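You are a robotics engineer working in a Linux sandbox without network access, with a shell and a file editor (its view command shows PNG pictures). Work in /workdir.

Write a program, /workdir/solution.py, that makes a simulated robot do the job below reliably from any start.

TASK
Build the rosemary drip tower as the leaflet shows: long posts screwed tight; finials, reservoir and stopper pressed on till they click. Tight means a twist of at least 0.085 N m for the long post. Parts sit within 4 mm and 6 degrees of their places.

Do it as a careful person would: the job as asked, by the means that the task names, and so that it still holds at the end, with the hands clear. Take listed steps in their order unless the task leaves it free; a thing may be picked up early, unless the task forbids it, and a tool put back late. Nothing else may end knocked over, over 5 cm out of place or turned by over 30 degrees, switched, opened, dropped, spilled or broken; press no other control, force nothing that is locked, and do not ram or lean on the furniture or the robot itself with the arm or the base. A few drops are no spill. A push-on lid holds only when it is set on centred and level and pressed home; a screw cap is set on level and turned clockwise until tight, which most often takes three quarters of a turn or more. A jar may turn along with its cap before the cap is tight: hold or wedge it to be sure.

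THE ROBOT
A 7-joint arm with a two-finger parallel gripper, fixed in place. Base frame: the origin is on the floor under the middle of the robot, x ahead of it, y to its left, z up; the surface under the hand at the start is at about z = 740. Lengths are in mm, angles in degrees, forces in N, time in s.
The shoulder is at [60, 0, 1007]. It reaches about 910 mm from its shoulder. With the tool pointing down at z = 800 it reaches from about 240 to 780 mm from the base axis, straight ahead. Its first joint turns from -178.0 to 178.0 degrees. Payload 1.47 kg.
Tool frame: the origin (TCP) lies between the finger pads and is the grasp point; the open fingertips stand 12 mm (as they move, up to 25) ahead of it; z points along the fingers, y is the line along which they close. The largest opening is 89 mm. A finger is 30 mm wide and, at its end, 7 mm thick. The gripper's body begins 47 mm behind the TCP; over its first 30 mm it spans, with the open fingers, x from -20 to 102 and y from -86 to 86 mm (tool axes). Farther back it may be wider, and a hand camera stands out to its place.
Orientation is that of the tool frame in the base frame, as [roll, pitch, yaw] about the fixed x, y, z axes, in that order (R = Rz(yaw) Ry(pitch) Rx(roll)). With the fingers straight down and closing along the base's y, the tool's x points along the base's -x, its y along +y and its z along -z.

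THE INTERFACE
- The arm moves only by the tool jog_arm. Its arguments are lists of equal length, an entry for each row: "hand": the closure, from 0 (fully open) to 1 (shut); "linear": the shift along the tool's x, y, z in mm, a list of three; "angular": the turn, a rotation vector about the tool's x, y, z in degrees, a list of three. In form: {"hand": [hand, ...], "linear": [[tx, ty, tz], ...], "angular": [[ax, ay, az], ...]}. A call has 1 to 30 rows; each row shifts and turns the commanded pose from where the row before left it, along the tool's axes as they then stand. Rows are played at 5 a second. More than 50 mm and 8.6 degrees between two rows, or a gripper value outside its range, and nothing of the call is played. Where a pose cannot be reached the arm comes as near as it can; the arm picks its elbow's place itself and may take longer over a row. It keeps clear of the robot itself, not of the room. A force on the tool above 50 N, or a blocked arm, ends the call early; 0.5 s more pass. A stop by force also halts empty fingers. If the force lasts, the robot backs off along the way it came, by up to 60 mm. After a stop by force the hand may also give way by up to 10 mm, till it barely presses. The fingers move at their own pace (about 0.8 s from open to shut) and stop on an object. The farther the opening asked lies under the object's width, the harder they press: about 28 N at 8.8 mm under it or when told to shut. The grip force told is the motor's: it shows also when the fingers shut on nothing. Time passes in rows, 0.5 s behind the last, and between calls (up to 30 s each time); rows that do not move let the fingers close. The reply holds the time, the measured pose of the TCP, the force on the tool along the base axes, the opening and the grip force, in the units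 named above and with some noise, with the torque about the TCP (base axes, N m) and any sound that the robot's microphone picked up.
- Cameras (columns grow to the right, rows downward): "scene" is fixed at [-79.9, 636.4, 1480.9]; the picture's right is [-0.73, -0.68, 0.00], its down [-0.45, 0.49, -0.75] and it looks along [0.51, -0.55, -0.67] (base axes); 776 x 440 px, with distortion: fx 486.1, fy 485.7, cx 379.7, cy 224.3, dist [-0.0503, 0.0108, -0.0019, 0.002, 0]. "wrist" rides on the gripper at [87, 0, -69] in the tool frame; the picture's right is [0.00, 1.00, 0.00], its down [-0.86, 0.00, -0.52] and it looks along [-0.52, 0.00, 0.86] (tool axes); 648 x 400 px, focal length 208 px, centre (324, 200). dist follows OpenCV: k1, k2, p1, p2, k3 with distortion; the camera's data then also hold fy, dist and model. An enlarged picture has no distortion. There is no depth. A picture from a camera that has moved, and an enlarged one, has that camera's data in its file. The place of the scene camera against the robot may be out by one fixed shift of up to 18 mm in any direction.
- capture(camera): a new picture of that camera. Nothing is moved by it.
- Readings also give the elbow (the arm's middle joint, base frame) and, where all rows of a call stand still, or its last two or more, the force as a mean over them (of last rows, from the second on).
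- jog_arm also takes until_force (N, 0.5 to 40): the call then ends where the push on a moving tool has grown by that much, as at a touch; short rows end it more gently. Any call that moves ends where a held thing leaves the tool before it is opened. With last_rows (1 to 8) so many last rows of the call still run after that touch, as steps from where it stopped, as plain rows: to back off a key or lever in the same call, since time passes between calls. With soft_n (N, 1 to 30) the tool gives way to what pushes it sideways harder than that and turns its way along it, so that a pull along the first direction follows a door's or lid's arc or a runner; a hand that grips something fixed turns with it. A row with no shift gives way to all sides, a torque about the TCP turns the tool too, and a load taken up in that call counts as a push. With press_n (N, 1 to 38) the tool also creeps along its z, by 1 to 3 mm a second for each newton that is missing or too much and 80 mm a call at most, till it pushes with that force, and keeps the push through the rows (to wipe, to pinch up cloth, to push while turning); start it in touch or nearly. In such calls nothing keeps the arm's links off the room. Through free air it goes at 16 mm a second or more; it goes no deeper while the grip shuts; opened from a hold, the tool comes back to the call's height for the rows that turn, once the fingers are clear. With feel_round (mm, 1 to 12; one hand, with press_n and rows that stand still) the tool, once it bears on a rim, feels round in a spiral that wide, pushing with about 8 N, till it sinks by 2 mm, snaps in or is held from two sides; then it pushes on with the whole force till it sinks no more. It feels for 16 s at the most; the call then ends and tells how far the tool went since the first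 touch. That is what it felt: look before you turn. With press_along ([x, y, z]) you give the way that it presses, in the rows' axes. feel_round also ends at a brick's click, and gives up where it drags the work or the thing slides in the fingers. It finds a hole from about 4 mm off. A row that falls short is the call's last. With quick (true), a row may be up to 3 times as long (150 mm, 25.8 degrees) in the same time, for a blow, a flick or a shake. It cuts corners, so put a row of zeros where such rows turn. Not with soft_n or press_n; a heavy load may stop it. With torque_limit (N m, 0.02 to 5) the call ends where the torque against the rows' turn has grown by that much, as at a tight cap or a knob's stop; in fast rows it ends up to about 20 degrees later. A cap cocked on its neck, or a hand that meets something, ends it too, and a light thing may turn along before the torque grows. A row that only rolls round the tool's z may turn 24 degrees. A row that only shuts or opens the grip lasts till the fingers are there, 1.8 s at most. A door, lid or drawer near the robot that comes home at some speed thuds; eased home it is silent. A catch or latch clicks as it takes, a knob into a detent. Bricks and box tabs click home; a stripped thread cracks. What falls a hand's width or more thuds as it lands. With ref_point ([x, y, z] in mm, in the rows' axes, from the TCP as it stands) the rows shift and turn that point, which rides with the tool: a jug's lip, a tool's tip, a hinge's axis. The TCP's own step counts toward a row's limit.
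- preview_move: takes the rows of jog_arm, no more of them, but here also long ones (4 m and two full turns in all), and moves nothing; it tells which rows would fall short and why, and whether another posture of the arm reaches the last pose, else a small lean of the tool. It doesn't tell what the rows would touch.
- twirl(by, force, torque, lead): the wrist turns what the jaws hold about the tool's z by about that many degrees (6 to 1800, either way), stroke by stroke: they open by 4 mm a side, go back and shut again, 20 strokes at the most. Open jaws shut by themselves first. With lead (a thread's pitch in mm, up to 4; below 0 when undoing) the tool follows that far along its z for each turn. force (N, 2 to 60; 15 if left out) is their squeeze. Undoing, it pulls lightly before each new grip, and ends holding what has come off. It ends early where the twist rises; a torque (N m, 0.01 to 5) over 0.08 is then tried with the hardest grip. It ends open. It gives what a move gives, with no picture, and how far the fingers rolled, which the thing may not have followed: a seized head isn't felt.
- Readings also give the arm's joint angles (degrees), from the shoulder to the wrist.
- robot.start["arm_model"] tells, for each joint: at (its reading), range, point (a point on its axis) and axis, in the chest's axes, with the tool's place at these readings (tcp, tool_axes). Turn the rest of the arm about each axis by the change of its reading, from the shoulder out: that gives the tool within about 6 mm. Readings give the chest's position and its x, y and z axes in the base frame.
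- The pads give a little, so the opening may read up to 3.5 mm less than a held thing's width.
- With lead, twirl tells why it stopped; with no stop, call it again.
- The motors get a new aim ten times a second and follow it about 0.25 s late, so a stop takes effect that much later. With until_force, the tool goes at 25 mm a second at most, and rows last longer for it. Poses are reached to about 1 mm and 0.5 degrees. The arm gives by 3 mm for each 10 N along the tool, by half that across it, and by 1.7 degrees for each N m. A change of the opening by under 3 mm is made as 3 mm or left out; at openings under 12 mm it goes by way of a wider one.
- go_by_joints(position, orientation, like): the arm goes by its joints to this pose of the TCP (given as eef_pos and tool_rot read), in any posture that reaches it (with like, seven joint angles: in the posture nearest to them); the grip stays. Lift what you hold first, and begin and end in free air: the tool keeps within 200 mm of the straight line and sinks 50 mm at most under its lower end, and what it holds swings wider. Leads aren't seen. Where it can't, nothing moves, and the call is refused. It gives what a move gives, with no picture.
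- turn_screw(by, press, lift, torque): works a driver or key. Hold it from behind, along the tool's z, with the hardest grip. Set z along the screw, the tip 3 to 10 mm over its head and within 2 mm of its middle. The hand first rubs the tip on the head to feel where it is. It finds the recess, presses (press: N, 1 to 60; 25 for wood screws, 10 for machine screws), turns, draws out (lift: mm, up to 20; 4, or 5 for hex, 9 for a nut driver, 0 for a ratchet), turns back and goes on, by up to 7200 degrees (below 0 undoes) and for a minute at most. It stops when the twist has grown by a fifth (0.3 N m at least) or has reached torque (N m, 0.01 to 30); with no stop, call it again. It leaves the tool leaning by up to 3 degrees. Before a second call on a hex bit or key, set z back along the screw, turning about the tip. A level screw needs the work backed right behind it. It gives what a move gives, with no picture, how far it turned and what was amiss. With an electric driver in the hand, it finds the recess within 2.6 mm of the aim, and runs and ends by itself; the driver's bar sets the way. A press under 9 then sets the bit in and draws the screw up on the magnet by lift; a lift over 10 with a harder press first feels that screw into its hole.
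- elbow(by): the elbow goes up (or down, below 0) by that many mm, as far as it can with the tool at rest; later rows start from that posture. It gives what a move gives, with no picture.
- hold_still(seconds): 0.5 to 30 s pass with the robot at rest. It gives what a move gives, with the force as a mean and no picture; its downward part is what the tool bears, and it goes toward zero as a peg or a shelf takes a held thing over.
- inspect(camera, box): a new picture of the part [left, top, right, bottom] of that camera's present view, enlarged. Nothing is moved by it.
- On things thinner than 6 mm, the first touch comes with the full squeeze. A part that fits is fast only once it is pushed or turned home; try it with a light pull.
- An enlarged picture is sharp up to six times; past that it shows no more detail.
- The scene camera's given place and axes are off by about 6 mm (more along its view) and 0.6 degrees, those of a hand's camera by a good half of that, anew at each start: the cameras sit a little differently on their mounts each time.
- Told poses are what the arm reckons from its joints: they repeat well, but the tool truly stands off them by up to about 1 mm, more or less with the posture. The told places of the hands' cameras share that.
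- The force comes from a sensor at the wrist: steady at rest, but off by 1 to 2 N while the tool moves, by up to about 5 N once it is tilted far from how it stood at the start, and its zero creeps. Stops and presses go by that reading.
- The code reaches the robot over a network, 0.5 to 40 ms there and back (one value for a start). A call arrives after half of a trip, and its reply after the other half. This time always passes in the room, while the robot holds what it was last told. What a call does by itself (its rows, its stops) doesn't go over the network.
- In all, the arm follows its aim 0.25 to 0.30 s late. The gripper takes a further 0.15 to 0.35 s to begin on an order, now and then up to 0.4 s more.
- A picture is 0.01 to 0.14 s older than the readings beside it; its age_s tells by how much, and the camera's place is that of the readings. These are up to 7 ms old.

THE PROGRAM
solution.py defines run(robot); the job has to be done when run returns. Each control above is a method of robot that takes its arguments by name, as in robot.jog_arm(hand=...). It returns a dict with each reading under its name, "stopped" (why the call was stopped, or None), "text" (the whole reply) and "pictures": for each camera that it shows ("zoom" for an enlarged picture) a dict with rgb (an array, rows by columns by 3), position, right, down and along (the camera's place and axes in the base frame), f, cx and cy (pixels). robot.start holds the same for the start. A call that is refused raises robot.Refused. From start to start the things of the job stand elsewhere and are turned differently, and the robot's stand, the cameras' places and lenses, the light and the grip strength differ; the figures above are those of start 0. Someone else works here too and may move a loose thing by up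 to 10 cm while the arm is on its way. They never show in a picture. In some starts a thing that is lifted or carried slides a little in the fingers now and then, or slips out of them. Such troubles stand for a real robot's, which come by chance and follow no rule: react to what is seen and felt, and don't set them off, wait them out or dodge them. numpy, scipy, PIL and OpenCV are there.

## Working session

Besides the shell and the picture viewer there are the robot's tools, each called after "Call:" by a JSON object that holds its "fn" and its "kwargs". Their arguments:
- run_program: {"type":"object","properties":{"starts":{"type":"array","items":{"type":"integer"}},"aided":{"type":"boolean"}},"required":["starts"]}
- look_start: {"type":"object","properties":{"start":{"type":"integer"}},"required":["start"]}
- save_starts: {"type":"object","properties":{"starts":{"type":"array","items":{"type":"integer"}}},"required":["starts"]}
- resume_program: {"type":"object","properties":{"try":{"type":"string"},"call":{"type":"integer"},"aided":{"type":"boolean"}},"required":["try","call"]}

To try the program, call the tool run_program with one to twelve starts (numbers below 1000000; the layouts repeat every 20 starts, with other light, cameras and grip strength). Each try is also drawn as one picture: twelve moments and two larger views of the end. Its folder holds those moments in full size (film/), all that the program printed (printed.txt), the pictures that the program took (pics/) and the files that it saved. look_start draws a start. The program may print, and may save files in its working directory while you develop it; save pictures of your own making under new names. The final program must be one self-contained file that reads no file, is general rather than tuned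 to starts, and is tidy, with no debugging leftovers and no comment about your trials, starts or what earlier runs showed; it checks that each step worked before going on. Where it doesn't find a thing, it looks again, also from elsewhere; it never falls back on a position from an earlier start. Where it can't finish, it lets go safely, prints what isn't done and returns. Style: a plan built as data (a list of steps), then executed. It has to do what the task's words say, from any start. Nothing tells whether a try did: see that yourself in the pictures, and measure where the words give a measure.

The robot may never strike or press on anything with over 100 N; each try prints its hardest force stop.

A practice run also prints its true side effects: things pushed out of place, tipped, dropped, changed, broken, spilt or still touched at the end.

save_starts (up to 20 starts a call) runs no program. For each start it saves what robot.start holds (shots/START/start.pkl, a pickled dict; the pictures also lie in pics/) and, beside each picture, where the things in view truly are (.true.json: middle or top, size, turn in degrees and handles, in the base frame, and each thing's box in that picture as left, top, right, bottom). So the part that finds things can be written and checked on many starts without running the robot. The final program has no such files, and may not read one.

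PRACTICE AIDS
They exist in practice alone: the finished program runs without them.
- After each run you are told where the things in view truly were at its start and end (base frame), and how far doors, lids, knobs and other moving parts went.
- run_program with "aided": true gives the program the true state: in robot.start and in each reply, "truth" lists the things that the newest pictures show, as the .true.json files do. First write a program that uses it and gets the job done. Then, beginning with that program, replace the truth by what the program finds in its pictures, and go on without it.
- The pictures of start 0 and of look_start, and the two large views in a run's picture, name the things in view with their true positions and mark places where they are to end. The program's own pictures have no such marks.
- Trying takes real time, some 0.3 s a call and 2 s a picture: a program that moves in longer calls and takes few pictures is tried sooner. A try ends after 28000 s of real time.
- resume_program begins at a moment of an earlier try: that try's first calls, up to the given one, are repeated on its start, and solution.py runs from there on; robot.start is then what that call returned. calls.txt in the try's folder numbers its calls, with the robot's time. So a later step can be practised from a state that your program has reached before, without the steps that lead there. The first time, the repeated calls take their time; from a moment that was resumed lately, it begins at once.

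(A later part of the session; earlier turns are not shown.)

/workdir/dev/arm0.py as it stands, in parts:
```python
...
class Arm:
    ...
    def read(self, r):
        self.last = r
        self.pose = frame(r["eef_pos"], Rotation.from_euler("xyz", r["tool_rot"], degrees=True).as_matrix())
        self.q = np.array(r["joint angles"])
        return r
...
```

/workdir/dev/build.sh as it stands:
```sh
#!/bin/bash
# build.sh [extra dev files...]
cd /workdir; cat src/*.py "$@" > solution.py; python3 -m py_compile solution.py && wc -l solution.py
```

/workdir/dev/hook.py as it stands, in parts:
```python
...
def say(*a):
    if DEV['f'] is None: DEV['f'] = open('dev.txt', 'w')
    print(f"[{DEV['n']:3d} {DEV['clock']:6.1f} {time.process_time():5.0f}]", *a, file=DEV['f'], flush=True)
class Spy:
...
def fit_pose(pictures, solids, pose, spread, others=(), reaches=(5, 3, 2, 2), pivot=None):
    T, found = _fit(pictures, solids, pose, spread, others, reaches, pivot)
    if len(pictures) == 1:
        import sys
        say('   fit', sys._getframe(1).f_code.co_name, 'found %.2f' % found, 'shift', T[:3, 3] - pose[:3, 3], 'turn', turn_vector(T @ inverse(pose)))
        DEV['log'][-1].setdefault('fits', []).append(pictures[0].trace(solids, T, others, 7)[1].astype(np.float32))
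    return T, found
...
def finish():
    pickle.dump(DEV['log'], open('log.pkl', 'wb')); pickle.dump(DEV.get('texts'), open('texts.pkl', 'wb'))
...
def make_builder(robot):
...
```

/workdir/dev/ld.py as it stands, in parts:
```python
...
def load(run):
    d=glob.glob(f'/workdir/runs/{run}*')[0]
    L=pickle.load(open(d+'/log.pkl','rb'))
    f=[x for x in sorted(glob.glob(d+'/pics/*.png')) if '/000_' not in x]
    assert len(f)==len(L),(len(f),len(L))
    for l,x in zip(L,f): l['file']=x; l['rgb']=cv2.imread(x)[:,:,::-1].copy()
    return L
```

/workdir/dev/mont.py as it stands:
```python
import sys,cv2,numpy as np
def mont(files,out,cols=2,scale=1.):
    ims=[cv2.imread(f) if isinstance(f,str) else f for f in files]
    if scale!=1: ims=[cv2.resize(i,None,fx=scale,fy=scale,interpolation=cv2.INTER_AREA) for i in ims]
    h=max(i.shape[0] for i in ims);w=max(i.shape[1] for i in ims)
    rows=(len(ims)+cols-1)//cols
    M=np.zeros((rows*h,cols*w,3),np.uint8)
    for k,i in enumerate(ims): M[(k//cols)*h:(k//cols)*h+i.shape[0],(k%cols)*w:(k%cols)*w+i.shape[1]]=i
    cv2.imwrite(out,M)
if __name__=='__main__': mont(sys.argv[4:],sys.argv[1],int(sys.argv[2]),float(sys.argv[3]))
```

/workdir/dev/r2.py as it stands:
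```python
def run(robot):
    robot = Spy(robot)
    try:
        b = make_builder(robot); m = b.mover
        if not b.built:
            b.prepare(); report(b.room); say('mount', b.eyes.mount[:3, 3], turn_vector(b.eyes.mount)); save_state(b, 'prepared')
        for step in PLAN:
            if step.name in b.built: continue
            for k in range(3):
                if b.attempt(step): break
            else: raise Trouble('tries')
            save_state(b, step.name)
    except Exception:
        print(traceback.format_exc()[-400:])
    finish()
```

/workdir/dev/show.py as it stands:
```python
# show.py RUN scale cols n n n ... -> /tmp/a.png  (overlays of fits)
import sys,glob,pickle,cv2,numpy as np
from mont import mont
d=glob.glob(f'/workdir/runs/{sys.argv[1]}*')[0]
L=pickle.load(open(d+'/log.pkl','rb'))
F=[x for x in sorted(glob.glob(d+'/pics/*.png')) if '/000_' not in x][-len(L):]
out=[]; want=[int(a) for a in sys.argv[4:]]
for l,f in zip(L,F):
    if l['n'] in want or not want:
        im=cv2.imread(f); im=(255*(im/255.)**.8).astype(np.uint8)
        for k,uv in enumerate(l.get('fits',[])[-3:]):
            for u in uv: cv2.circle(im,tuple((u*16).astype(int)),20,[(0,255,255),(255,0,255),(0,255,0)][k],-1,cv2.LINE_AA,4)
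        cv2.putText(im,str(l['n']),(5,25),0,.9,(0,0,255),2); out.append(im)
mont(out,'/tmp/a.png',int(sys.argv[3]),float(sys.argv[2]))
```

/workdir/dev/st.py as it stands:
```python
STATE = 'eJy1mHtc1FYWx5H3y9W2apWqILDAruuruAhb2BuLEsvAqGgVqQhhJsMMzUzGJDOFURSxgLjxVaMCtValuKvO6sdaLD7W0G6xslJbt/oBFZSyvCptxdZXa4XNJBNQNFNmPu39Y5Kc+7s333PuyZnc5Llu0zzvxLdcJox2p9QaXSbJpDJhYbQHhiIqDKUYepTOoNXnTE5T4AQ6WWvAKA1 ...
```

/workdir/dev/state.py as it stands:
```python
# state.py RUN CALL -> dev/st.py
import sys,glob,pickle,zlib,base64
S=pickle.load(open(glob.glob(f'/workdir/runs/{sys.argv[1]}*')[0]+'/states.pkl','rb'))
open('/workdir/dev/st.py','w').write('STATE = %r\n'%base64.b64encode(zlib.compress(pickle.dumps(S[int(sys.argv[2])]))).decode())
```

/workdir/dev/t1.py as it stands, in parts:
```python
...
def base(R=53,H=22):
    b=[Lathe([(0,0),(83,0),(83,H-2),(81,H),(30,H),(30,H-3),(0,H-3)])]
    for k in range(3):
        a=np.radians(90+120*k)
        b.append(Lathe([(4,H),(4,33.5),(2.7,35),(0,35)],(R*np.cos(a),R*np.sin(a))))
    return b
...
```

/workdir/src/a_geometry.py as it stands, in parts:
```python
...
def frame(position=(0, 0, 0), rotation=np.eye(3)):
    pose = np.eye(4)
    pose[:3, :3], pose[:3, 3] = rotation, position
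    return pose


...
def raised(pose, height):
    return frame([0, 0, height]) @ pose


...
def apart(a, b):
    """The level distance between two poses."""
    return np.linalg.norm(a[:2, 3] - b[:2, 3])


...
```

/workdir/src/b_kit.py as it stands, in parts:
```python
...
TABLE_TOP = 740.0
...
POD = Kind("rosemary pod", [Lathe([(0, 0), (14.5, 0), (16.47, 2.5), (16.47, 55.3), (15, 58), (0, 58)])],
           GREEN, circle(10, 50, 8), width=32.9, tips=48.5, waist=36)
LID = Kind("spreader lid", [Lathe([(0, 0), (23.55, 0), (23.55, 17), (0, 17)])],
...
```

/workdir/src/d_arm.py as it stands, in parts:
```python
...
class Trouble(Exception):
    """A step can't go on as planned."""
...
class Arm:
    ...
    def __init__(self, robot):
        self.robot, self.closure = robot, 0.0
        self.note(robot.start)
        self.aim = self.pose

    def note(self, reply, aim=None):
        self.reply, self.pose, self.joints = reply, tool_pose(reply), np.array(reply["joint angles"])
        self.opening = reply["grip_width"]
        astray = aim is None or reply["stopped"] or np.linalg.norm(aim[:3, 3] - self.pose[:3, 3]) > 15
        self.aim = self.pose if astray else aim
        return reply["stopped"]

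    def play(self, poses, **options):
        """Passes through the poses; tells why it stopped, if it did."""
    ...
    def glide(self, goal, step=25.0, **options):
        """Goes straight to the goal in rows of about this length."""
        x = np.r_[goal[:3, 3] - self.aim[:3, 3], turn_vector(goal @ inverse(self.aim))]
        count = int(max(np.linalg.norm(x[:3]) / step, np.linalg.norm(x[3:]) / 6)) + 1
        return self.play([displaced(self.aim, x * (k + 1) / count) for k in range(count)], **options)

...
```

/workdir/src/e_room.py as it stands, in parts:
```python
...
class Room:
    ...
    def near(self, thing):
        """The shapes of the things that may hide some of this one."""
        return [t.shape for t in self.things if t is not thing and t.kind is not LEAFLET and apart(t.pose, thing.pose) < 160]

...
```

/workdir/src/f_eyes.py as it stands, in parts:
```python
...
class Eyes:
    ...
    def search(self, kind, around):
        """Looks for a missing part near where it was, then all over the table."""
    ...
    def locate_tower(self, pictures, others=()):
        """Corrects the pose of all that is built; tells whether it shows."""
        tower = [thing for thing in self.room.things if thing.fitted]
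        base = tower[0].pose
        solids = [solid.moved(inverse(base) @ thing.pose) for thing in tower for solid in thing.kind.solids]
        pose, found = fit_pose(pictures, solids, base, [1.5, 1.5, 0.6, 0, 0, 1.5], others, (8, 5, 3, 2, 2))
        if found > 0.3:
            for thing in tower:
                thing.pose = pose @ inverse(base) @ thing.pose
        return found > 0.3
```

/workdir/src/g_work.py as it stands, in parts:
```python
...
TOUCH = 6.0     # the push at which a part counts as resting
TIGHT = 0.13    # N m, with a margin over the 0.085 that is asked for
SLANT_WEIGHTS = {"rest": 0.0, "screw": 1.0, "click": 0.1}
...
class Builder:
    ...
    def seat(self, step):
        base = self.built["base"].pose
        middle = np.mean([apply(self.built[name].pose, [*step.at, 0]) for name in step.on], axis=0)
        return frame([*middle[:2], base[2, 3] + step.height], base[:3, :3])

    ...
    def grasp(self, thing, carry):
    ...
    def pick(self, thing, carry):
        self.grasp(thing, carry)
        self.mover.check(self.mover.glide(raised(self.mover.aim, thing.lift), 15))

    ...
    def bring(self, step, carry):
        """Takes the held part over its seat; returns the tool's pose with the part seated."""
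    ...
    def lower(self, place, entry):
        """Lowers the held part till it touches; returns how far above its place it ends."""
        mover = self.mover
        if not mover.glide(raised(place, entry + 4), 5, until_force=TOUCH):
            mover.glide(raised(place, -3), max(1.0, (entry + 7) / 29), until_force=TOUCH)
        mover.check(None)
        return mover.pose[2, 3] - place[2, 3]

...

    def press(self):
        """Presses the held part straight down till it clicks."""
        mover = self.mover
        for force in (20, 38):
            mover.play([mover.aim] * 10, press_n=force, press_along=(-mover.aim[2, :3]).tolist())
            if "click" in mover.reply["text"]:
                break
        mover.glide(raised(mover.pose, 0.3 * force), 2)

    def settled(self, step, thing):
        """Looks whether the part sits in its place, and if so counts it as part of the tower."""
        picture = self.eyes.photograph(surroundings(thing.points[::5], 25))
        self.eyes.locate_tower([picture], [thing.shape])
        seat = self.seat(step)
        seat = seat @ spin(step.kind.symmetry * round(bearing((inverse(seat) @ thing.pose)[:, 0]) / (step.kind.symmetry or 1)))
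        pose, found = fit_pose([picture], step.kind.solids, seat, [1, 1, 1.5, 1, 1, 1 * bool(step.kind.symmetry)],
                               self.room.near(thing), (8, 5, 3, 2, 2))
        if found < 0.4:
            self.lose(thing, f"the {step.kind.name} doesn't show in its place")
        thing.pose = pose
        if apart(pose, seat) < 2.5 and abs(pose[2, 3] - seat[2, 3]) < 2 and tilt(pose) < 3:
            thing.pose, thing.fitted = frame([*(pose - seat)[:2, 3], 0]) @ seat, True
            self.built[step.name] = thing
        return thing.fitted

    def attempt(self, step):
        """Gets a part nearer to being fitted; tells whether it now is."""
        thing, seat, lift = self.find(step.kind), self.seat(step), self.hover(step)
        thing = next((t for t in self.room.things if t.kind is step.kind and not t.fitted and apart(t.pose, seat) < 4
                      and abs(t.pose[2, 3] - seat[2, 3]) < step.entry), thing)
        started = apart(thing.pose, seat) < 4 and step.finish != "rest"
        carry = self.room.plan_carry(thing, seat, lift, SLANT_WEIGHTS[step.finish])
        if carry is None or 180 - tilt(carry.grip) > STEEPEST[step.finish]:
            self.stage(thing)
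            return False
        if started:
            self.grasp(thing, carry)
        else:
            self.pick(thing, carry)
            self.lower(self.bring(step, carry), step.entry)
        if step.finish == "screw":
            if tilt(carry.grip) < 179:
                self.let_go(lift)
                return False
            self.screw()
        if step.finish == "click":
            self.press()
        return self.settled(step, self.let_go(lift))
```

```bash
cd /workdir; d=$(ls -d runs/* | tail -1); echo $d; grep -v "jog_arm\|go_by" $d/dev.txt | cut -c1-200
```

```text
runs/016_start3
[ 90    0.0     5] plan drip dish ('cost 4.0 lean 5', array([-0.  , -0.01, 29.54]))
[ 95  400.6     5]    fit fit_loose found 0.86 shift [-0.13 -0.35 -0.52] turn [0. 0. 0.]
[102  410.5     6]    fit locate_load found 0.86 shift [0.42 0.   0.14] turn [ 0.02  0.05 -0.02]
[102  410.5     6]    fit locate_tower found 0.73 shift [0.04 0.66 0.2 ] turn [ 0.    0.   -0.12]
[105  420.8     6] short -0.8
[108  424.7     6]    fit locate_tower found 0.54 shift [-0.07 -0.35 -0.02] turn [ 0.    0.   -0.17]
[108  424.7     6]    fit settled found 0.95 shift [ 0.55  0.48 -1.18] turn [0.05 0.22 0.  ]
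[108  424.7     6] === STATE drip dish
[108  424.7     7] plan carafe ('cost 0.6 lean 10', array([ 0.14,  0.51, 83.07]))
[113  431.5     7]    fit fit_loose found 0.89 shift [-0.25 -0.46 -0.27] turn [0. 0. 0.]
[121  441.5     8]    fit locate_load found 0.91 shift [-0.25  0.06  0.16] turn [ 0.1  -0.19  0.02]
[121  441.5     8]    fit locate_tower found 0.84 shift [0.07 0.05 0.15] turn [0.   0.   0.24]
[124  452.2     8] short 4.7
[127  456.1     8]    fit locate_tower found 0.73 shift [ 0.2  -0.01 -0.15] turn [0.   0.   0.01]
[127  456.1     8]    fit settled found 0.87 shift [ 1.05  0.45 -1.89] turn [-0.13 -0.14 -0.  ]
[127  456.1     8] === STATE carafe
[127  456.1     9] plan ring shelf ('cost 0.2 lean 0', array([42.98, 11.52, 24.65]))
[130  460.8    10]    fit fit_loose found 0.90 shift [-0.12  0.19 -0.2 ] turn [ 0.    0.   -0.02]
[137  470.5    10]    fit locate_load found 0.89 shift [-0.33 -0.41 -0.07] turn [-0.08  0.22 -0.18]
[137  470.5    10]    fit locate_tower found 0.71 shift [ 0.28 -0.16  0.03] turn [ 0.    0.   -0.21]
[140  480.2    11] short -0.9
[143  482.5    11]    fit locate_tower found 0.77 shift [-0.03  0.15  0.08] turn [0.  0.  0.2]
[143  482.5    11]    fit settled found 0.92 shift [ 0.77  0.16 -0.84] turn [-0.06  0.17 -0.01]
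[143  482.5    11] === STATE lower shelf
[143  482.5    11] plan infusion cup ('cost 0.0 lean 0', array([ 0.  ,  0.  , 66.86]))
[148  489.4    11]    fit fit_loose found 0.93 shift [ 0.24 -0.52 -0.62] turn [0. 0. 0.]
[156  499.5    12]    fit locate_load found 0.94 shift [-0.24 -0.65  0.26] turn [ 0.04  0.13 -0.  ]
[156  499.5    12]    fit locate_tower found 0.88 shift [-0.13  0.04 -0.6 ] turn [0.   0.   0.27]
[159  509.0    12] short -0.1
[162  512.1    12]    fit locate_tower found 0.81 shift [-0.24  0.06 -0.24] turn [0.   0.   0.08]
[162  512.1    12]    fit settled found 0.92 shift [0.71 0.29 0.09] turn [-0.15  0.23  0.  ]
[162  512.1    12] === STATE infusion cup
[162  512.1    12] plan steel filter ('cost 0.0 lean 0', array([ 0.  ,  0.  , 66.86]))
[165  516.7    13]    fit fit_loose found 0.84 shift [ 0.05  0.02 -0.24] turn [0. 0. 0.]
[172  527.5    14]    fit locate_load found 0.93 shift [-0.53 -0.34 -0.07] turn [ 0.    0.17 -0.  ]
[172  527.5    14]    fit locate_tower found 0.87 shift [ 0.28 -0.29  0.12] turn [0.   0.   0.19]
[175  533.7    14] short 32.5
[178  536.6    14]    fit locate_tower found 0.89 shift [ 0.16  0.09 -0.11] turn [0.   0.   0.04]
[178  536.6    14]    fit settled found 0.36 shift [ 0.09  0.02 -0.11] turn [ 0.17  0.   -0.  ]
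```

```bash
cd /workdir; sed -n '/^\[122/,/^\[126/p;/^\[173/,/^\[177/p' runs/016_start3/dev.txt | cut -c1-170; cd dev; python3 show.py 016_start3 .55 3 108 127 137 162 172 178
```

```text
[122  442.7     8]   jog_arm 1  [302.4, 301.9, 990.5] F [-0.2, 0.2, -1.0] w 36.9   
[123  448.5     8]   jog_arm 26 {'until_force': 6.0} [302.7, 301.7, 863.7] F [-0.5, 0.3, -0.9] w 36.9   
[124  452.2     8]   jog_arm 19 {'until_force': 6.0} [303.7, 301.8, 852.1] F [-0.9, 0.3, -0.1] w 36.9 stopped in row 16: the force on the tool changed by as much as was a
[124  452.2     8] short 4.7
[125  453.4     8]   jog_arm 1  [303.7, 301.8, 852.1] F [-0.5, 0.3, -0.6] w 44.1   
[126  456.1     8]   jog_arm 10  [303.8, 300.8, 998.6] F [-0.7, 0.5, -0.5] w 44.1   
[173  528.7    14]   jog_arm 1  [302.3, 302.8, 985.5] F [-0.4, 0.0, -0.4] w 48.6   
[174  530.7    14]   jog_arm 3 {'until_force': 6.0} [303.0, 301.7, 975.1] F [-0.7, 0.2, -0.3] w 48.6   
[175  533.7    14]   jog_arm 30 {'until_force': 6.0} [303.2, 302.7, 960.9] F [-0.6, 0.1, 0.7] w 48.6 stopped in row 12: the force on the tool changed by as much as was as
[175  533.7    14] short 32.5
[176  534.8    14]   jog_arm 1  [303.0, 302.7, 960.9] F [-0.7, 0.3, 0.0] w 56.6   
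[177  536.6    14]   jog_arm 5  [302.4, 302.1, 1021.0] F [-0.4, 0.3, 0.0] w 56.6   
```

View /tmp/a.png

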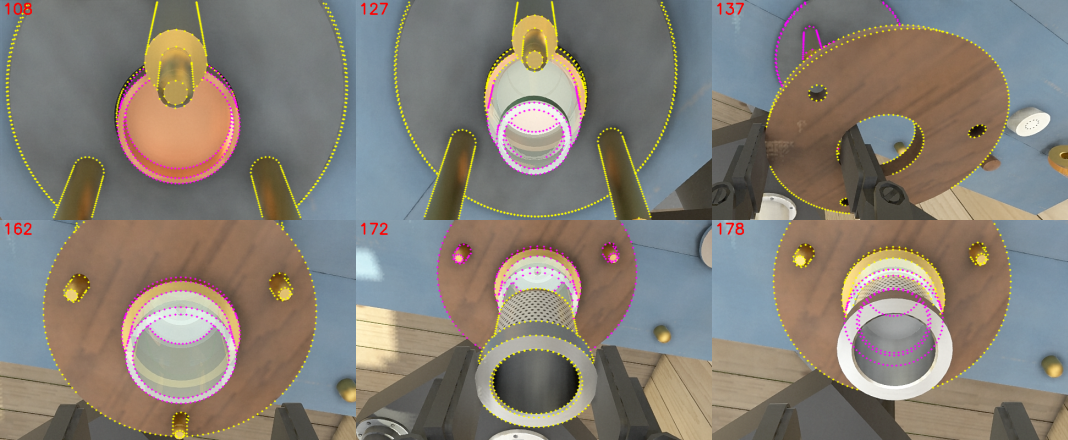

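```bash
cd /workdir; cat > dev/r3.py <<'E'
def run(robot):
    robot = Spy(robot)
    try:
        b = make_builder(robot); m = b.mover; m.closure = 1.0; m.aim = m.pose
        for k in range(14):
            m.play([raised(m.aim, -1.5), raised(m.aim, -3)] + [raised(m.aim, -3)] * 2)
            say('aim', m.aim[:3, 3], m.reply['mean force'], m.reply['torque'], m.reply['tool_rot'])
            if m.reply['force'][2] > 30: break
    except Exception:
        print(traceback.format_exc()[-600:])
    finish()
E
python3 dev/state.py 016_start3 162; dev/build.sh dev/st.py dev/hook.py dev/r3.py
```

```text
1431 solution.py
```

Call:
{"fn": "resume_program", "kwargs": {"try": "016_start3", "call": 175}}

```text
start 3: the program ran to its end; ended at 553 s after 14 calls; force stops 0; side effects: dt filter is still touched; picture: runs/017_start3/film.png
truly, at the start (base frame, mm): tower base middle [300.0, 301.0, 757.0], turned 146.0 degrees; short post middle [188.0, 580.0, 791.0], turned -46.0 degrees; short post middle [226.0, 540.0, 791.0], turned -46.0 degrees; short post middle [263.0, 501.0, 791.0], turned -46.0 degrees; ring shelf middle [589.0, 274.0, 745.0], turned -53.0 degrees; ring shelf middle [783.0, 232.0, 745.0], turned 47.0 degrees; drip dish middle [24.0, 481.0, 747.0], turned -52.0 degrees; small carafe middle [153.0, 463.0, 773.0], turned 71.0 degrees; infusion cup middle [90.0, 399.0, 770.0], turned -47.0 degrees; steel filter middle [76.0, 635.0, 766.0], turned -88.0 degrees; rosemary pod middle [460.0, 350.0, 769.0], turned 76.0 degrees; spreader lid middle [572.0, 98.0, 748.0], turned -61.0 degrees; drip valve middle [472.0, 183.0, 761.0], turned -88.0 degrees; long post middle [227.0, 618.0, 810.0], turned -46.0 degrees; finial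 middle [373.0, 488.0, 751.0], turned 86.0 degrees; long post middle [265.0, 578.0, 810.0], turned -46.0 degrees
truly, at the end (base frame, mm): tower base middle [301.0, 302.0, 757.0], turned 146.0 degrees; short post middle [188.0, 580.0, 791.0], turned -46.0 degrees; short post middle [226.0, 540.0, 791.0], turned -46.0 degrees; short post middle [263.0, 501.0, 791.0], turned -46.0 degrees; ring shelf middle [302.0, 302.0, 873.0], turned 26.0 degrees; ring shelf middle [783.0, 232.0, 745.0], turned 47.0 degrees; drip dish middle [301.0, 302.0, 766.0], turned -26.0 degrees; small carafe middle [302.0, 303.0, 796.0], turned -6.0 degrees; infusion cup middle [303.0, 302.0, 874.0], turned -81.0 degrees; steel filter middle [303.0, 303.0, 888.0], turned -121.0 degrees; rosemary pod middle [460.0, 350.0, 769.0], turned 76.0 degrees; spreader lid middle [572.0, 98.0, 748.0], turned -61.0 degrees; drip valve middle [472.0, 183.0, 761.0], turned -88.0 degrees; long post middle [355.0, 298.0, 827.0], turned -76.0 degrees; finial middle [373.0, 488.0, 751.0], turned 86.0 degrees; long post middle [270.0, 257.0, 828.0], turned -55.0 degrees
```

```bash
cd /workdir; d=$(ls -d runs/* | tail -1); echo $d; cut -c18-130 $d/dev.txt | paste - - | sed 's/jog_arm 4//; s/F \[[^]]*\]//' | tr -s ' '
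```

```text
runs/017_start3
] [303.0, 302.7, 960.9] w 48.6 	] aim [303. 302.6 958. ] [-2.0, -1.64, 5.75] [-0.11, -0.03, 0.0] [180.0, -0.2, 56.3]
] [303.5, 303.0, 959.7] w 48.6 	] aim [303. 302.6 955. ] [-2.18, -0.28, 8.23] [-0.02, -0.03, -0.01] [180.0, -0.4, 56.3]
] [303.6, 303.4, 956.8] w 48.6 	] aim [303. 302.6 952. ] [-1.44, -0.15, 8.01] [-0.04, -0.14, -0.01] [179.9, -0.4, 56.3]
] [303.2, 303.5, 953.9] w 48.6 	] aim [303. 302.6 949. ] [-1.02, -0.69, 8.72] [-0.05, -0.06, -0.01] [179.9, -0.4, 56.3]
] [303.7, 303.6, 951.1] w 48.6 	] aim [303. 302.6 946. ] [-0.95, -0.01, 8.61] [0.02, -0.08, -0.01] [180.0, -0.6, 56.3]
] [303.8, 303.9, 947.8] w 48.6 	] aim [303. 302.6 943. ] [-2.6, -0.85, 9.15] [-0.09, 0.0, -0.01] [180.0, -0.4, 56.3]
] [303.6, 303.7, 944.7] w 48.6 	] aim [303. 302.6 940. ] [-1.81, -0.64, 8.78] [-0.04, -0.02, 0.0] [180.0, -0.3, 56.3]
] [303.3, 303.7, 941.8] w 48.6 	] aim [303. 302.6 937. ] [-2.18, -1.36, 9.31] [-0.03, -0.01, 0.0] [180.0, -0.4, 56.3]
] [303.3, 303.5, 940.3] w 48.6 	] aim [303. 302.6 934. ] [-3.97, -2.56, 11.46] [-0.04, -0.04, -0.03] [180.0, -0.5, 56.3]
] [303.2, 303.3, 937.4] w 48.6 	] aim [303. 302.6 931. ] [-3.72, -2.29, 11.14] [-0.05, -0.04, -0.02] [180.0, -0.5, 56.3]
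] [303.1, 303.4, 933.5] w 48.6 	] aim [303. 302.6 928. ] [-3.53, -2.14, 10.27] [-0.03, -0.01, -0.01] [180.0, -0.4, 56.3]
] [303.2, 302.9, 930.6] w 48.6 	] aim [303. 302.6 925. ] [-3.85, -2.34, 10.21] [-0.06, -0.01, -0.02] [180.0, -0.4, 56.3]
] [303.1, 302.8, 929.1] w 48.6 	] aim [303. 302.6 922. ] [-4.37, -3.16, 13.02] [-0.03, -0.01, -0.02] [180.0, -0.5, 56.3]
] [303.1, 303.0, 927.6] w 48.6 	] aim [303. 302.6 919. ] [-5.18, -3.77, 16.33] [-0.16, -0.02, -0.04] [180.0, -0.5, 56.3]
```

```bash
cd /workdir; python3 - <<'E'
s=open('src/g_work.py').read()
a=s.index("    def press(self):"); b=s.index("    def settled(")
s=s[:a]+'''    def insert(self, step, place):
        """Lowers the held part into its seat, and pushes it home where it sits tight or has to click."""
        mover, hanging = self.mover, self.mover.reply["force"][2]
        short = self.lower(place, step.entry)
        if short > step.entry - 1.5:
            mover.play([mover.aim] * 6, press_n=10, feel_round=4, press_along=(-mover.aim[2, :3]).tolist())
            mover.aim, short = mover.pose, mover.pose[2, 3] - place[2, 3]
            if short > step.entry - 1.5:
                raise Trouble(f"the {step.kind.name} doesn't go in")
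            place = frame([*(mover.pose - place)[:2, 3], 0]) @ place
        if step.finish == "screw":
            return
        for depth in (5, 9, 13, 17, 22):
            if mover.clicked if step.finish == "click" else mover.pose[2, 3] - place[2, 3] < 1:
                break
            spare = HARDEST_PUSH - mover.reply["force"][2] + hanging
            mover.glide(raised(place, -depth), 1.5, until_force=float(np.clip(spare, 1, 40)))
        mover.glide(raised(mover.pose, 0.5), 3)

'''+s[b:]
s=s.replace('''        if started:
            self.grasp(thing, carry)
        else:
            self.pick(thing, carry)
            self.lower(self.bring(step, carry), step.entry)
''','''        self.mover.clicked = False
        if started:
            self.grasp(thing, carry)
            self.insert(step, raised(self.mover.pose, seat[2, 3] - thing.pose[2, 3]))
        else:
            self.pick(thing, carry)
            self.insert(step, self.bring(step, carry))
''').replace('''        if step.finish == "click":
            self.press()
''','').replace('started = apart(thing.pose, seat) < 4 and step.finish != "rest"','started = apart(thing.pose, seat) < 4 and thing.pose[2, 3] < seat[2, 3] + step.entry - 2')
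s=s.replace("        if not mover.glide(raised(place, entry + 4), 5, until_force=TOUCH):\n","        near = raised(place, entry + 4)\n        if mover.aim[2, 3] < near[2, 3] or not mover.glide(near, 5, until_force=TOUCH):\n")
s=s.replace("TIGHT = 0.13","HARDEST_PUSH = 42.0\nTIGHT = 0.13")
s=s.replace("abs(pose[2, 3] - seat[2, 3]) < 2 and","abs(pose[2, 3] - seat[2, 3]) < 2.5 and")
open('src/g_work.py','w').write(s)
s=open('src/d_arm.py').read()
s=s.replace("self.robot, self.closure = robot, 0.0","self.robot, self.closure, self.clicked = robot, 0.0, False")
s=s.replace('''        self.opening = reply["grip_width"]\n''','''        self.opening = reply["grip_width"]\n        self.clicked = self.clicked or "click" in reply["text"]\n''')
s=s.replace("np.linalg.norm(aim[:3, 3] - self.pose[:3, 3]) > 15","np.linalg.norm(aim[:3, 3] - self.pose[:3, 3]) > 25")
open('src/d_arm.py','w').write(s)
s=open('src/f_eyes.py').read()
s=s.replace("pose, found = fit_pose(pictures, solids, base, [1.5, 1.5, 0.6, 0, 0, 1.5], others, (8, 5, 3, 2, 2))","pose, found = fit_pose(pictures, solids, raised(base, TABLE_TOP - base[2, 3]), [1.5, 1.5, 0.4, 0, 0, 1.5],\n                               others, (8, 5, 3, 2, 2))")
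open('src/f_eyes.py','w').write(s)
E
dev/build.sh dev/st.py dev/hook.py dev/r2.py
```

```text
1449 solution.py
```

Call:
{"fn": "resume_program", "kwargs": {"try": "016_start3", "call": 162}}

```text
start 3: the program ran to its end; ended at 610 s after 63 calls; force stops 0; side effects: none; picture: runs/018_start3/film.png
truly, at the start (base frame, mm): tower base middle [300.0, 301.0, 757.0], turned 146.0 degrees; short post middle [188.0, 580.0, 791.0], turned -46.0 degrees; short post middle [226.0, 540.0, 791.0], turned -46.0 degrees; short post middle [263.0, 501.0, 791.0], turned -46.0 degrees; ring shelf middle [589.0, 274.0, 745.0], turned -53.0 degrees; ring shelf middle [783.0, 232.0, 745.0], turned 47.0 degrees; drip dish middle [24.0, 481.0, 747.0], turned -52.0 degrees; small carafe middle [153.0, 463.0, 773.0], turned 71.0 degrees; infusion cup middle [90.0, 399.0, 770.0], turned -47.0 degrees; steel filter middle [76.0, 635.0, 766.0], turned -88.0 degrees; rosemary pod middle [460.0, 350.0, 769.0], turned 76.0 degrees; spreader lid middle [572.0, 98.0, 748.0], turned -61.0 degrees; drip valve middle [472.0, 183.0, 761.0], turned -88.0 degrees; long post middle [227.0, 618.0, 810.0], turned -46.0 degrees; finial middle [373.0, 488.0, 751.0], turned 86.0 degrees; long post middle [265.0, 578.0, 810.0], turned -46.0 degrees
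truly, at the end (base frame, mm): tower base middle [301.0, 302.0, 757.0], turned 146.0 degrees; short post middle [188.0, 580.0, 791.0], turned -46.0 degrees; short post middle [226.0, 540.0, 791.0], turned -46.0 degrees; short post middle [263.0, 501.0, 791.0], turned -46.0 degrees; ring shelf middle [301.0, 302.0, 873.0], turned 26.0 degrees; ring shelf middle [783.0, 232.0, 745.0], turned 47.0 degrees; drip dish middle [301.0, 302.0, 766.0], turned -26.0 degrees; small carafe middle [302.0, 303.0, 796.0], turned -6.0 degrees; infusion cup middle [302.0, 301.0, 874.0], turned -81.0 degrees; steel filter middle [302.0, 300.0, 889.0], turned -120.0 degrees; rosemary pod middle [5.0, 502.0, 769.0], turned 122.0 degrees; drip valve middle [472.0, 183.0, 761.0], turned -88.0 degrees; long post middle [354.0, 298.0, 828.0], turned -76.0 degrees; long post middle [270.0, 257.0, 828.0], turned -55.0 degrees; finial middle [265.0, 680.0, 751.0], turned 138.0 degrees; long post middle [277.0, 350.0, 828.0], turned -63.0 degrees
Traceback (most recent call last):
  File "solution.py", line 1445, in run
    else: raise Trouble('tries')
          ^^^^^^^^^^^^^^^^^^^^^^
<run_path>.Trouble: tries
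```

```bash
cd /workdir; d=$(ls -d runs/* | tail -1); echo $d; cat > dev/brief.py <<'E'
# brief.py RUN [from] : one line per step
import sys,glob,re
d=sorted(glob.glob(f'/workdir/runs/{sys.argv[1]}*'))
for d in d:
    print('#',d.split('/')[-1]); line=''
    for l in open(d+'/dev.txt'):
        n=int(l[1:l.index(']')].split()[0]); t=l[l.index(']')+1:].strip()
        if len(sys.argv)>2 and n<int(sys.argv[2]): continue
        m=re.match(r'fit (\w+) found (\S+) shift \[(.*?)\] turn \[(.*?)\]',t)
        if m:
            sh=[float(x) for x in m[3].split()]; tu=[float(x) for x in m[4].split()]
            line+=f" {dict(fit_loose='P',locate_load='H',locate_tower='T',settled='S').get(m[1],m[1])}{m[2][1:]}"
            if max(map(abs,sh))>1.2 or max(map(abs,tu))>1.2: line+='(%.1f %.1f %.1f|%.0f %.0f %.0f)'%(*sh,*tu)
        elif t.startswith('plan'): line+=' '+(re.sub(r"plan .*cost (\S+) lean (\d+).*",r"c\1/\2",t) if 'cost' in t else 'noplan')
        elif t.startswith('short'): line+=' s'+t[6:]
        elif t.startswith('=== STATE'): print(n,t[10:]+':'+line); line=''
        elif t.startswith(('REFUSED','TROUBLE')): line+=f' !{n} '+t[:90]+'!'
        elif t.startswith('twirl'): line+=' tw'+re.search(r"rolled': (\d+)",t)[1]+('*' if 'twist' in t else '')
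        elif 'sound' in t or 'heard' in t or 'feel_round' in t or 'left' in t: line+=f' <{n} '+re.search(r'F (\[.*?\])',t)[1]+t[t.index(' w '):][8:].strip()[:110]+'>'
    print('..',line)
E
python3 dev/brief.py $(basename $d)
```

```text
runs/018_start3
# 018_start3
180 steel filter: c0.0/0 P.84 H.93 T.86 s32.3 T.60 S.89(-0.1 -1.5 1.1|-0 0 -0)
..  noplan c0.0/0 P.83 H.93 s0.0 noplan c0.0/0 P.86 H.91 s0.3 noplan c0.0/0 P.89 H.89 s0.3
```

```bash
cd /workdir; python3 - <<'E'
s=open('src/g_work.py').read()
s=s.replace("mover.pose[2, 3] - place[2, 3] < 1:","mover.pose[2, 3] - place[2, 3] < (0 if short > 2 else 1):")
open('src/g_work.py','w').write(s)
s=open('src/b_kit.py').read()
s=s.replace("tips=48.5","tips=50.5")
open('src/b_kit.py','w').write(s)
E
python3 dev/state.py 018_start3 180; dev/build.sh dev/st.py dev/hook.py dev/r2.py
```

```text
1449 solution.py
```

Call:
{"fn": "resume_program", "kwargs": {"try": "018_start3", "call": 180}}

```text
start 3: the program ran to its end; ended at 769 s after 147 calls; force stops 0; side effects: dt finial0 is still touched; picture: runs/019_start3/film.png
truly, at the start (base frame, mm): tower base middle [300.0, 301.0, 757.0], turned 146.0 degrees; short post middle [188.0, 580.0, 791.0], turned -46.0 degrees; short post middle [226.0, 540.0, 791.0], turned -46.0 degrees; short post middle [263.0, 501.0, 791.0], turned -46.0 degrees; ring shelf middle [589.0, 274.0, 745.0], turned -53.0 degrees; ring shelf middle [783.0, 232.0, 745.0], turned 47.0 degrees; drip dish middle [24.0, 481.0, 747.0], turned -52.0 degrees; small carafe middle [153.0, 463.0, 773.0], turned 71.0 degrees; infusion cup middle [90.0, 399.0, 770.0], turned -47.0 degrees; steel filter middle [76.0, 635.0, 766.0], turned -88.0 degrees; rosemary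 pod middle [460.0, 350.0, 769.0], turned 76.0 degrees; spreader lid middle [572.0, 98.0, 748.0], turned -61.0 degrees; drip valve middle [472.0, 183.0, 761.0], turned -88.0 degrees; long post middle [227.0, 618.0, 810.0], turned -46.0 degrees; finial middle [373.0, 488.0, 751.0], turned 86.0 degrees; long post middle [265.0, 578.0, 810.0], turned -46.0 degrees
truly, at the end (base frame, mm): tower base middle [301.0, 302.0, 757.0], turned 146.0 degrees; short post middle [355.0, 298.0, 923.0], turned -111.0 degrees; short post middle [271.0, 257.0, 923.0], turned -66.0 degrees; short post middle [277.0, 350.0, 923.0], turned -36.0 degrees; ring shelf middle [302.0, 302.0, 873.0], turned 26.0 degrees; ring shelf middle [301.0, 302.0, 953.0], turned 26.0 degrees; drip dish middle [301.0, 302.0, 766.0], turned -26.0 degrees; small carafe middle [302.0, 303.0, 796.0], turned -6.0 degrees; infusion cup middle [303.0, 302.0, 874.0], turned -80.0 degrees; steel filter middle [303.0, 302.0, 888.0], turned -119.0 degrees; spreader lid middle [304.0, 302.0, 923.0], turned -22.0 degrees; drip valve middle [472.0, 183.0, 761.0], turned -88.0 degrees; finial middle [273.0, 262.0, 1014.0], turned 68.0 degrees; long post middle [270.0, 257.0, 828.0], turned -55.0 degrees; finial middle [265.0, 680.0, 751.0], turned 138.0 degrees; long post middle [277.0, 350.0, 828.0], turned -63.0 degrees
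Traceback (most recent call last):
  File "solution.py", line 1444, in run
    if b.attempt(step): break
       ~~~~~~~~~^^^^^^
  File "solution.py", line 1319, in attempt
    self.insert(step, self.bring(step, carry))
                      ~~~~~~~~~~^^^^^^^^^^^^^
  File "solution.py", line 1218, in bring
    raise Trouble("the tower doesn't show")
<run_path>.Trouble: the tower doesn't show
```

```bash
cd /workdir; d=$(ls -d runs/* | tail -1); python3 dev/brief.py $(basename $d)
```

```text
# 019_start3
202 rosemary pod: c0.1/0 P.84 H.90 T.73 s1.8 T.61 S.83(0.8 0.7 0.7|-1 1 0)
219 spreader lid: c0.0/0 P.98 H.89 T.66 s0.3 T.72 S.91
237 short post 1: c0.1/0 P.93 H.85 T.75 s0.4 T.73 S.81
255 short post 2: c0.0/0 P.84 H.88 T.95 s-0.0 T.97 S.79
273 short post 3: c0.1/0 P.88 H.90 T.77 s0.1 T.72 S.75
291 upper shelf: c0.9/10 P.90 H.87(2.3 1.8 -0.3|0 0 0) T.81 s16.8 T.80 S.91
315 finial 1: c2.0/5 P.67 H.88 T.71 s1.3 T.39(-0.2 1.5 0.0|0 0 0) S.53
..  c1.3/0 P.77 H.87 T.12
```

```bash
cd /workdir; sed -n '/^\[28[4-9]/p;/^\[30[2-9]/p;/^\[31[0-4]/p' runs/019_start3/dev.txt | cut -c1-150; cd dev; python3 show.py 019_start3 .55 3 219 291 301 315 327
```

```text
[284  702.5    15]   jog_arm 3 {'until_force': 6.0} [269.8, 332.9, 1000.9] F [-0.3, 0.5, -0.1] w 46.4   
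[285  705.7    15]   jog_arm 28 {'until_force': 6.0} [269.0, 333.1, 993.0] F [0.0, 0.6, 0.2] w 46.4 stopped in row 13: the force on the tool changed b
[285  705.7    15] short 16.8
[286  709.2    15]   jog_arm 15 {'until_force': 40.0} [269.0, 333.7, 976.4] F [0.5, 0.8, 5.4] w 46.4   
[287  710.4    15]   jog_arm 3 {'until_force': 36.6} [269.9, 334.0, 976.0] F [0.6, -0.3, 9.6] w 46.4   
[288  711.8    15]   jog_arm 4  [269.2, 333.4, 976.7] F [-0.3, 0.6, -0.1] w 46.4   
[289  712.9    15]   jog_arm 1  [269.2, 333.4, 977.7] F [-0.3, 0.8, 0.6] w 54.7   
[302  732.5    19]   go_by_joints 0  [277.2, 349.3, 1032.8] F [-0.6, 0.5, 0.4] w 17.5   [ 57  -9   1 115  -1  79 -13]
[303  732.5    19]    fit locate_load found 0.88 shift [-0.27 -0.26  0.31] turn [ 0.07 -0.01  0.02]
[303  732.5    19]    fit locate_tower found 0.71 shift [-0.2   0.25  0.58] turn [0.   0.   0.45]
[304  734.6    19]   jog_arm 1  [277.2, 348.4, 1029.9] F [-0.4, 0.6, 0.2] w 17.5   
[305  736.3    19]   jog_arm 6 {'until_force': 6.0} [277.2, 348.5, 1001.5] F [-0.3, 0.7, 0.6] w 17.5   
[306  740.5    19]   jog_arm 18 {'until_force': 6.0} [277.6, 350.3, 988.5] F [-0.9, 0.5, 5.8] w 17.5   
[306  740.5    19] short 1.3
[307  741.5    19]   jog_arm 2 {'until_force': 36.400000000000006} [277.4, 350.5, 988.4] F [-0.6, 0.1, 9.1] w 17.5   
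[308  742.7    19]   jog_arm 3 {'until_force': 33.1} [277.9, 351.3, 988.4] F [-1.1, -0.4, 15.2] w 17.5   
[309  743.8    19]   jog_arm 3 {'until_force': 27.0} [278.1, 351.4, 986.3] F [-1.2, -0.1, 17.7] w 17.5   
[310  745.0    19]   jog_arm 3 {'until_force': 24.5} [278.6, 352.1, 984.3] F [-1.4, -0.3, 21.6] w 17.5   
[311  746.4    19]   jog_arm 4 {'until_force': 20.599999999999998} [278.8, 352.8, 983.2] F [-2.1, -0.5, 26.9] w 17.5   
[312  748.3    19]   jog_arm 7  [278.7, 352.8, 984.5] F [-0.6, 0.2, 0.4] w 17.5   
[313  749.5    19]   jog_arm 1  [278.7, 353.1, 984.8] F [-0.2, 0.7, 0.8] w 25.8   
[314  750.9    19]   jog_arm 4  [278.8, 353.3, 1030.3] F [-0.5, 0.4, 0.4] w 25.8   
```

View /tmp/a.png

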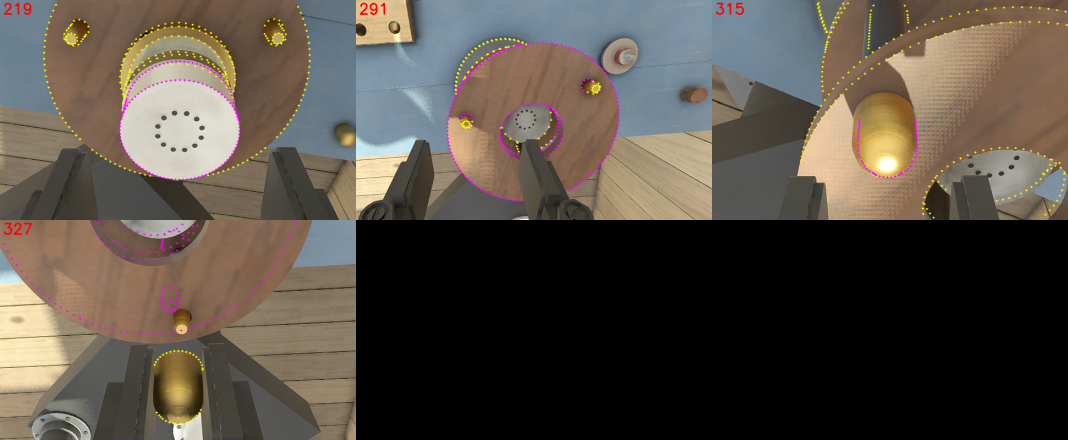

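```bash
cd /workdir/dev; python3 - <<'E'
import pickle,numpy as np
np.set_printoptions(suppress=True,precision=1)
for l in pickle.load(open('../runs/019_start3/log.pkl','rb')):
    if l['n']>=283:
        T=[t for t in l['things'] if t[2]]
        print(l['n'],l['tool'][:3,3],[(t[0][:5],t[1][:3,3]) for t in (T[0],T[-1])],round(np.degrees(np.arctan2(T[0][1][1,0],T[0][1][0,0])),1))
for n,name,kw,t in pickle.load(open('../runs/019_start3/texts.pkl','rb')):
    if 305<=n<=314: print(n,[x for x in t.split('\n') if x.startswith(('tool_rot','torque','sound','heard','grasp'))], len(t.split('\n')))
E
python3 show.py 019_start3 .8 2 303 315
```

```text
291 [ 269.9  333.7 1015.9] [('tower', array([300.2, 301.3, 740. ])), ('short', array([354.5, 297.5, 878. ]))] 26.0
296 [369.  105.9 814.9] [('tower', array([300.8, 301.6, 740. ])), ('ring ', array([301.4, 302.4, 948. ]))] 26.3
303 [ 277.8  349.5 1032.5] [('tower', array([300.8, 301.6, 740. ])), ('ring ', array([301.4, 302.4, 948. ]))] 26.3
315 [ 279.2  353.6 1030.1] [('tower', array([300.6, 301.8, 740.6])), ('ring ', array([301.2, 302.7, 948.6]))] 26.6
320 [372.8 487.5 813.5] [('tower', array([300.4, 303.3, 740. ])), ('finia', array([277.1, 348.1, 958. ]))] 26.2
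327 [ 274.1  261.7 1031.5] [('tower', array([300.4, 303.3, 740. ])), ('finia', array([277.1, 348.1, 958. ]))] 26.2
305 ['tool_rot: [-179.8, 5.2, 71.9]', 'torque: [-0.07, -0.05, 0.01]', 'grasp_force: 27.5'] 12
306 ['tool_rot: [-179.8, 4.9, 71.9]', 'torque: [-0.08, -0.06, 0.01]', 'grasp_force: 28.1'] 12
307 ['tool_rot: [-179.9, 4.7, 71.9]', 'torque: [-0.1, -0.07, 0.0]', 'grasp_force: 28.4'] 12
308 ['tool_rot: [-180.0, 4.5, 71.9]', 'torque: [-0.08, -0.08, 0.0]', 'grasp_force: 27.3'] 12
309 ['tool_rot: [180.0, 4.3, 71.9]', 'torque: [-0.06, -0.02, 0.0]', 'grasp_force: 27.9'] 12
310 ['tool_rot: [-180.0, 4.1, 71.9]', 'torque: [-0.11, -0.02, 0.01]', 'grasp_force: 27.3'] 12
311 ['tool_rot: [179.9, 3.8, 71.9]', 'torque: [-0.06, -0.06, -0.01]', 'grasp_force: 27.8'] 12
312 ['tool_rot: [179.8, 3.9, 71.9]', 'torque: [-0.06, -0.08, 0.0]', 'grasp_force: 27.8'] 12
313 ['tool_rot: [179.8, 3.9, 71.9]', 'torque: [-0.08, -0.03, 0.0]', 'grasp_force: 0.1'] 13
314 ['tool_rot: [179.8, 3.9, 71.9]', 'torque: [-0.05, -0.09, -0.01]', 'grasp_force: 0.0'] 12
```

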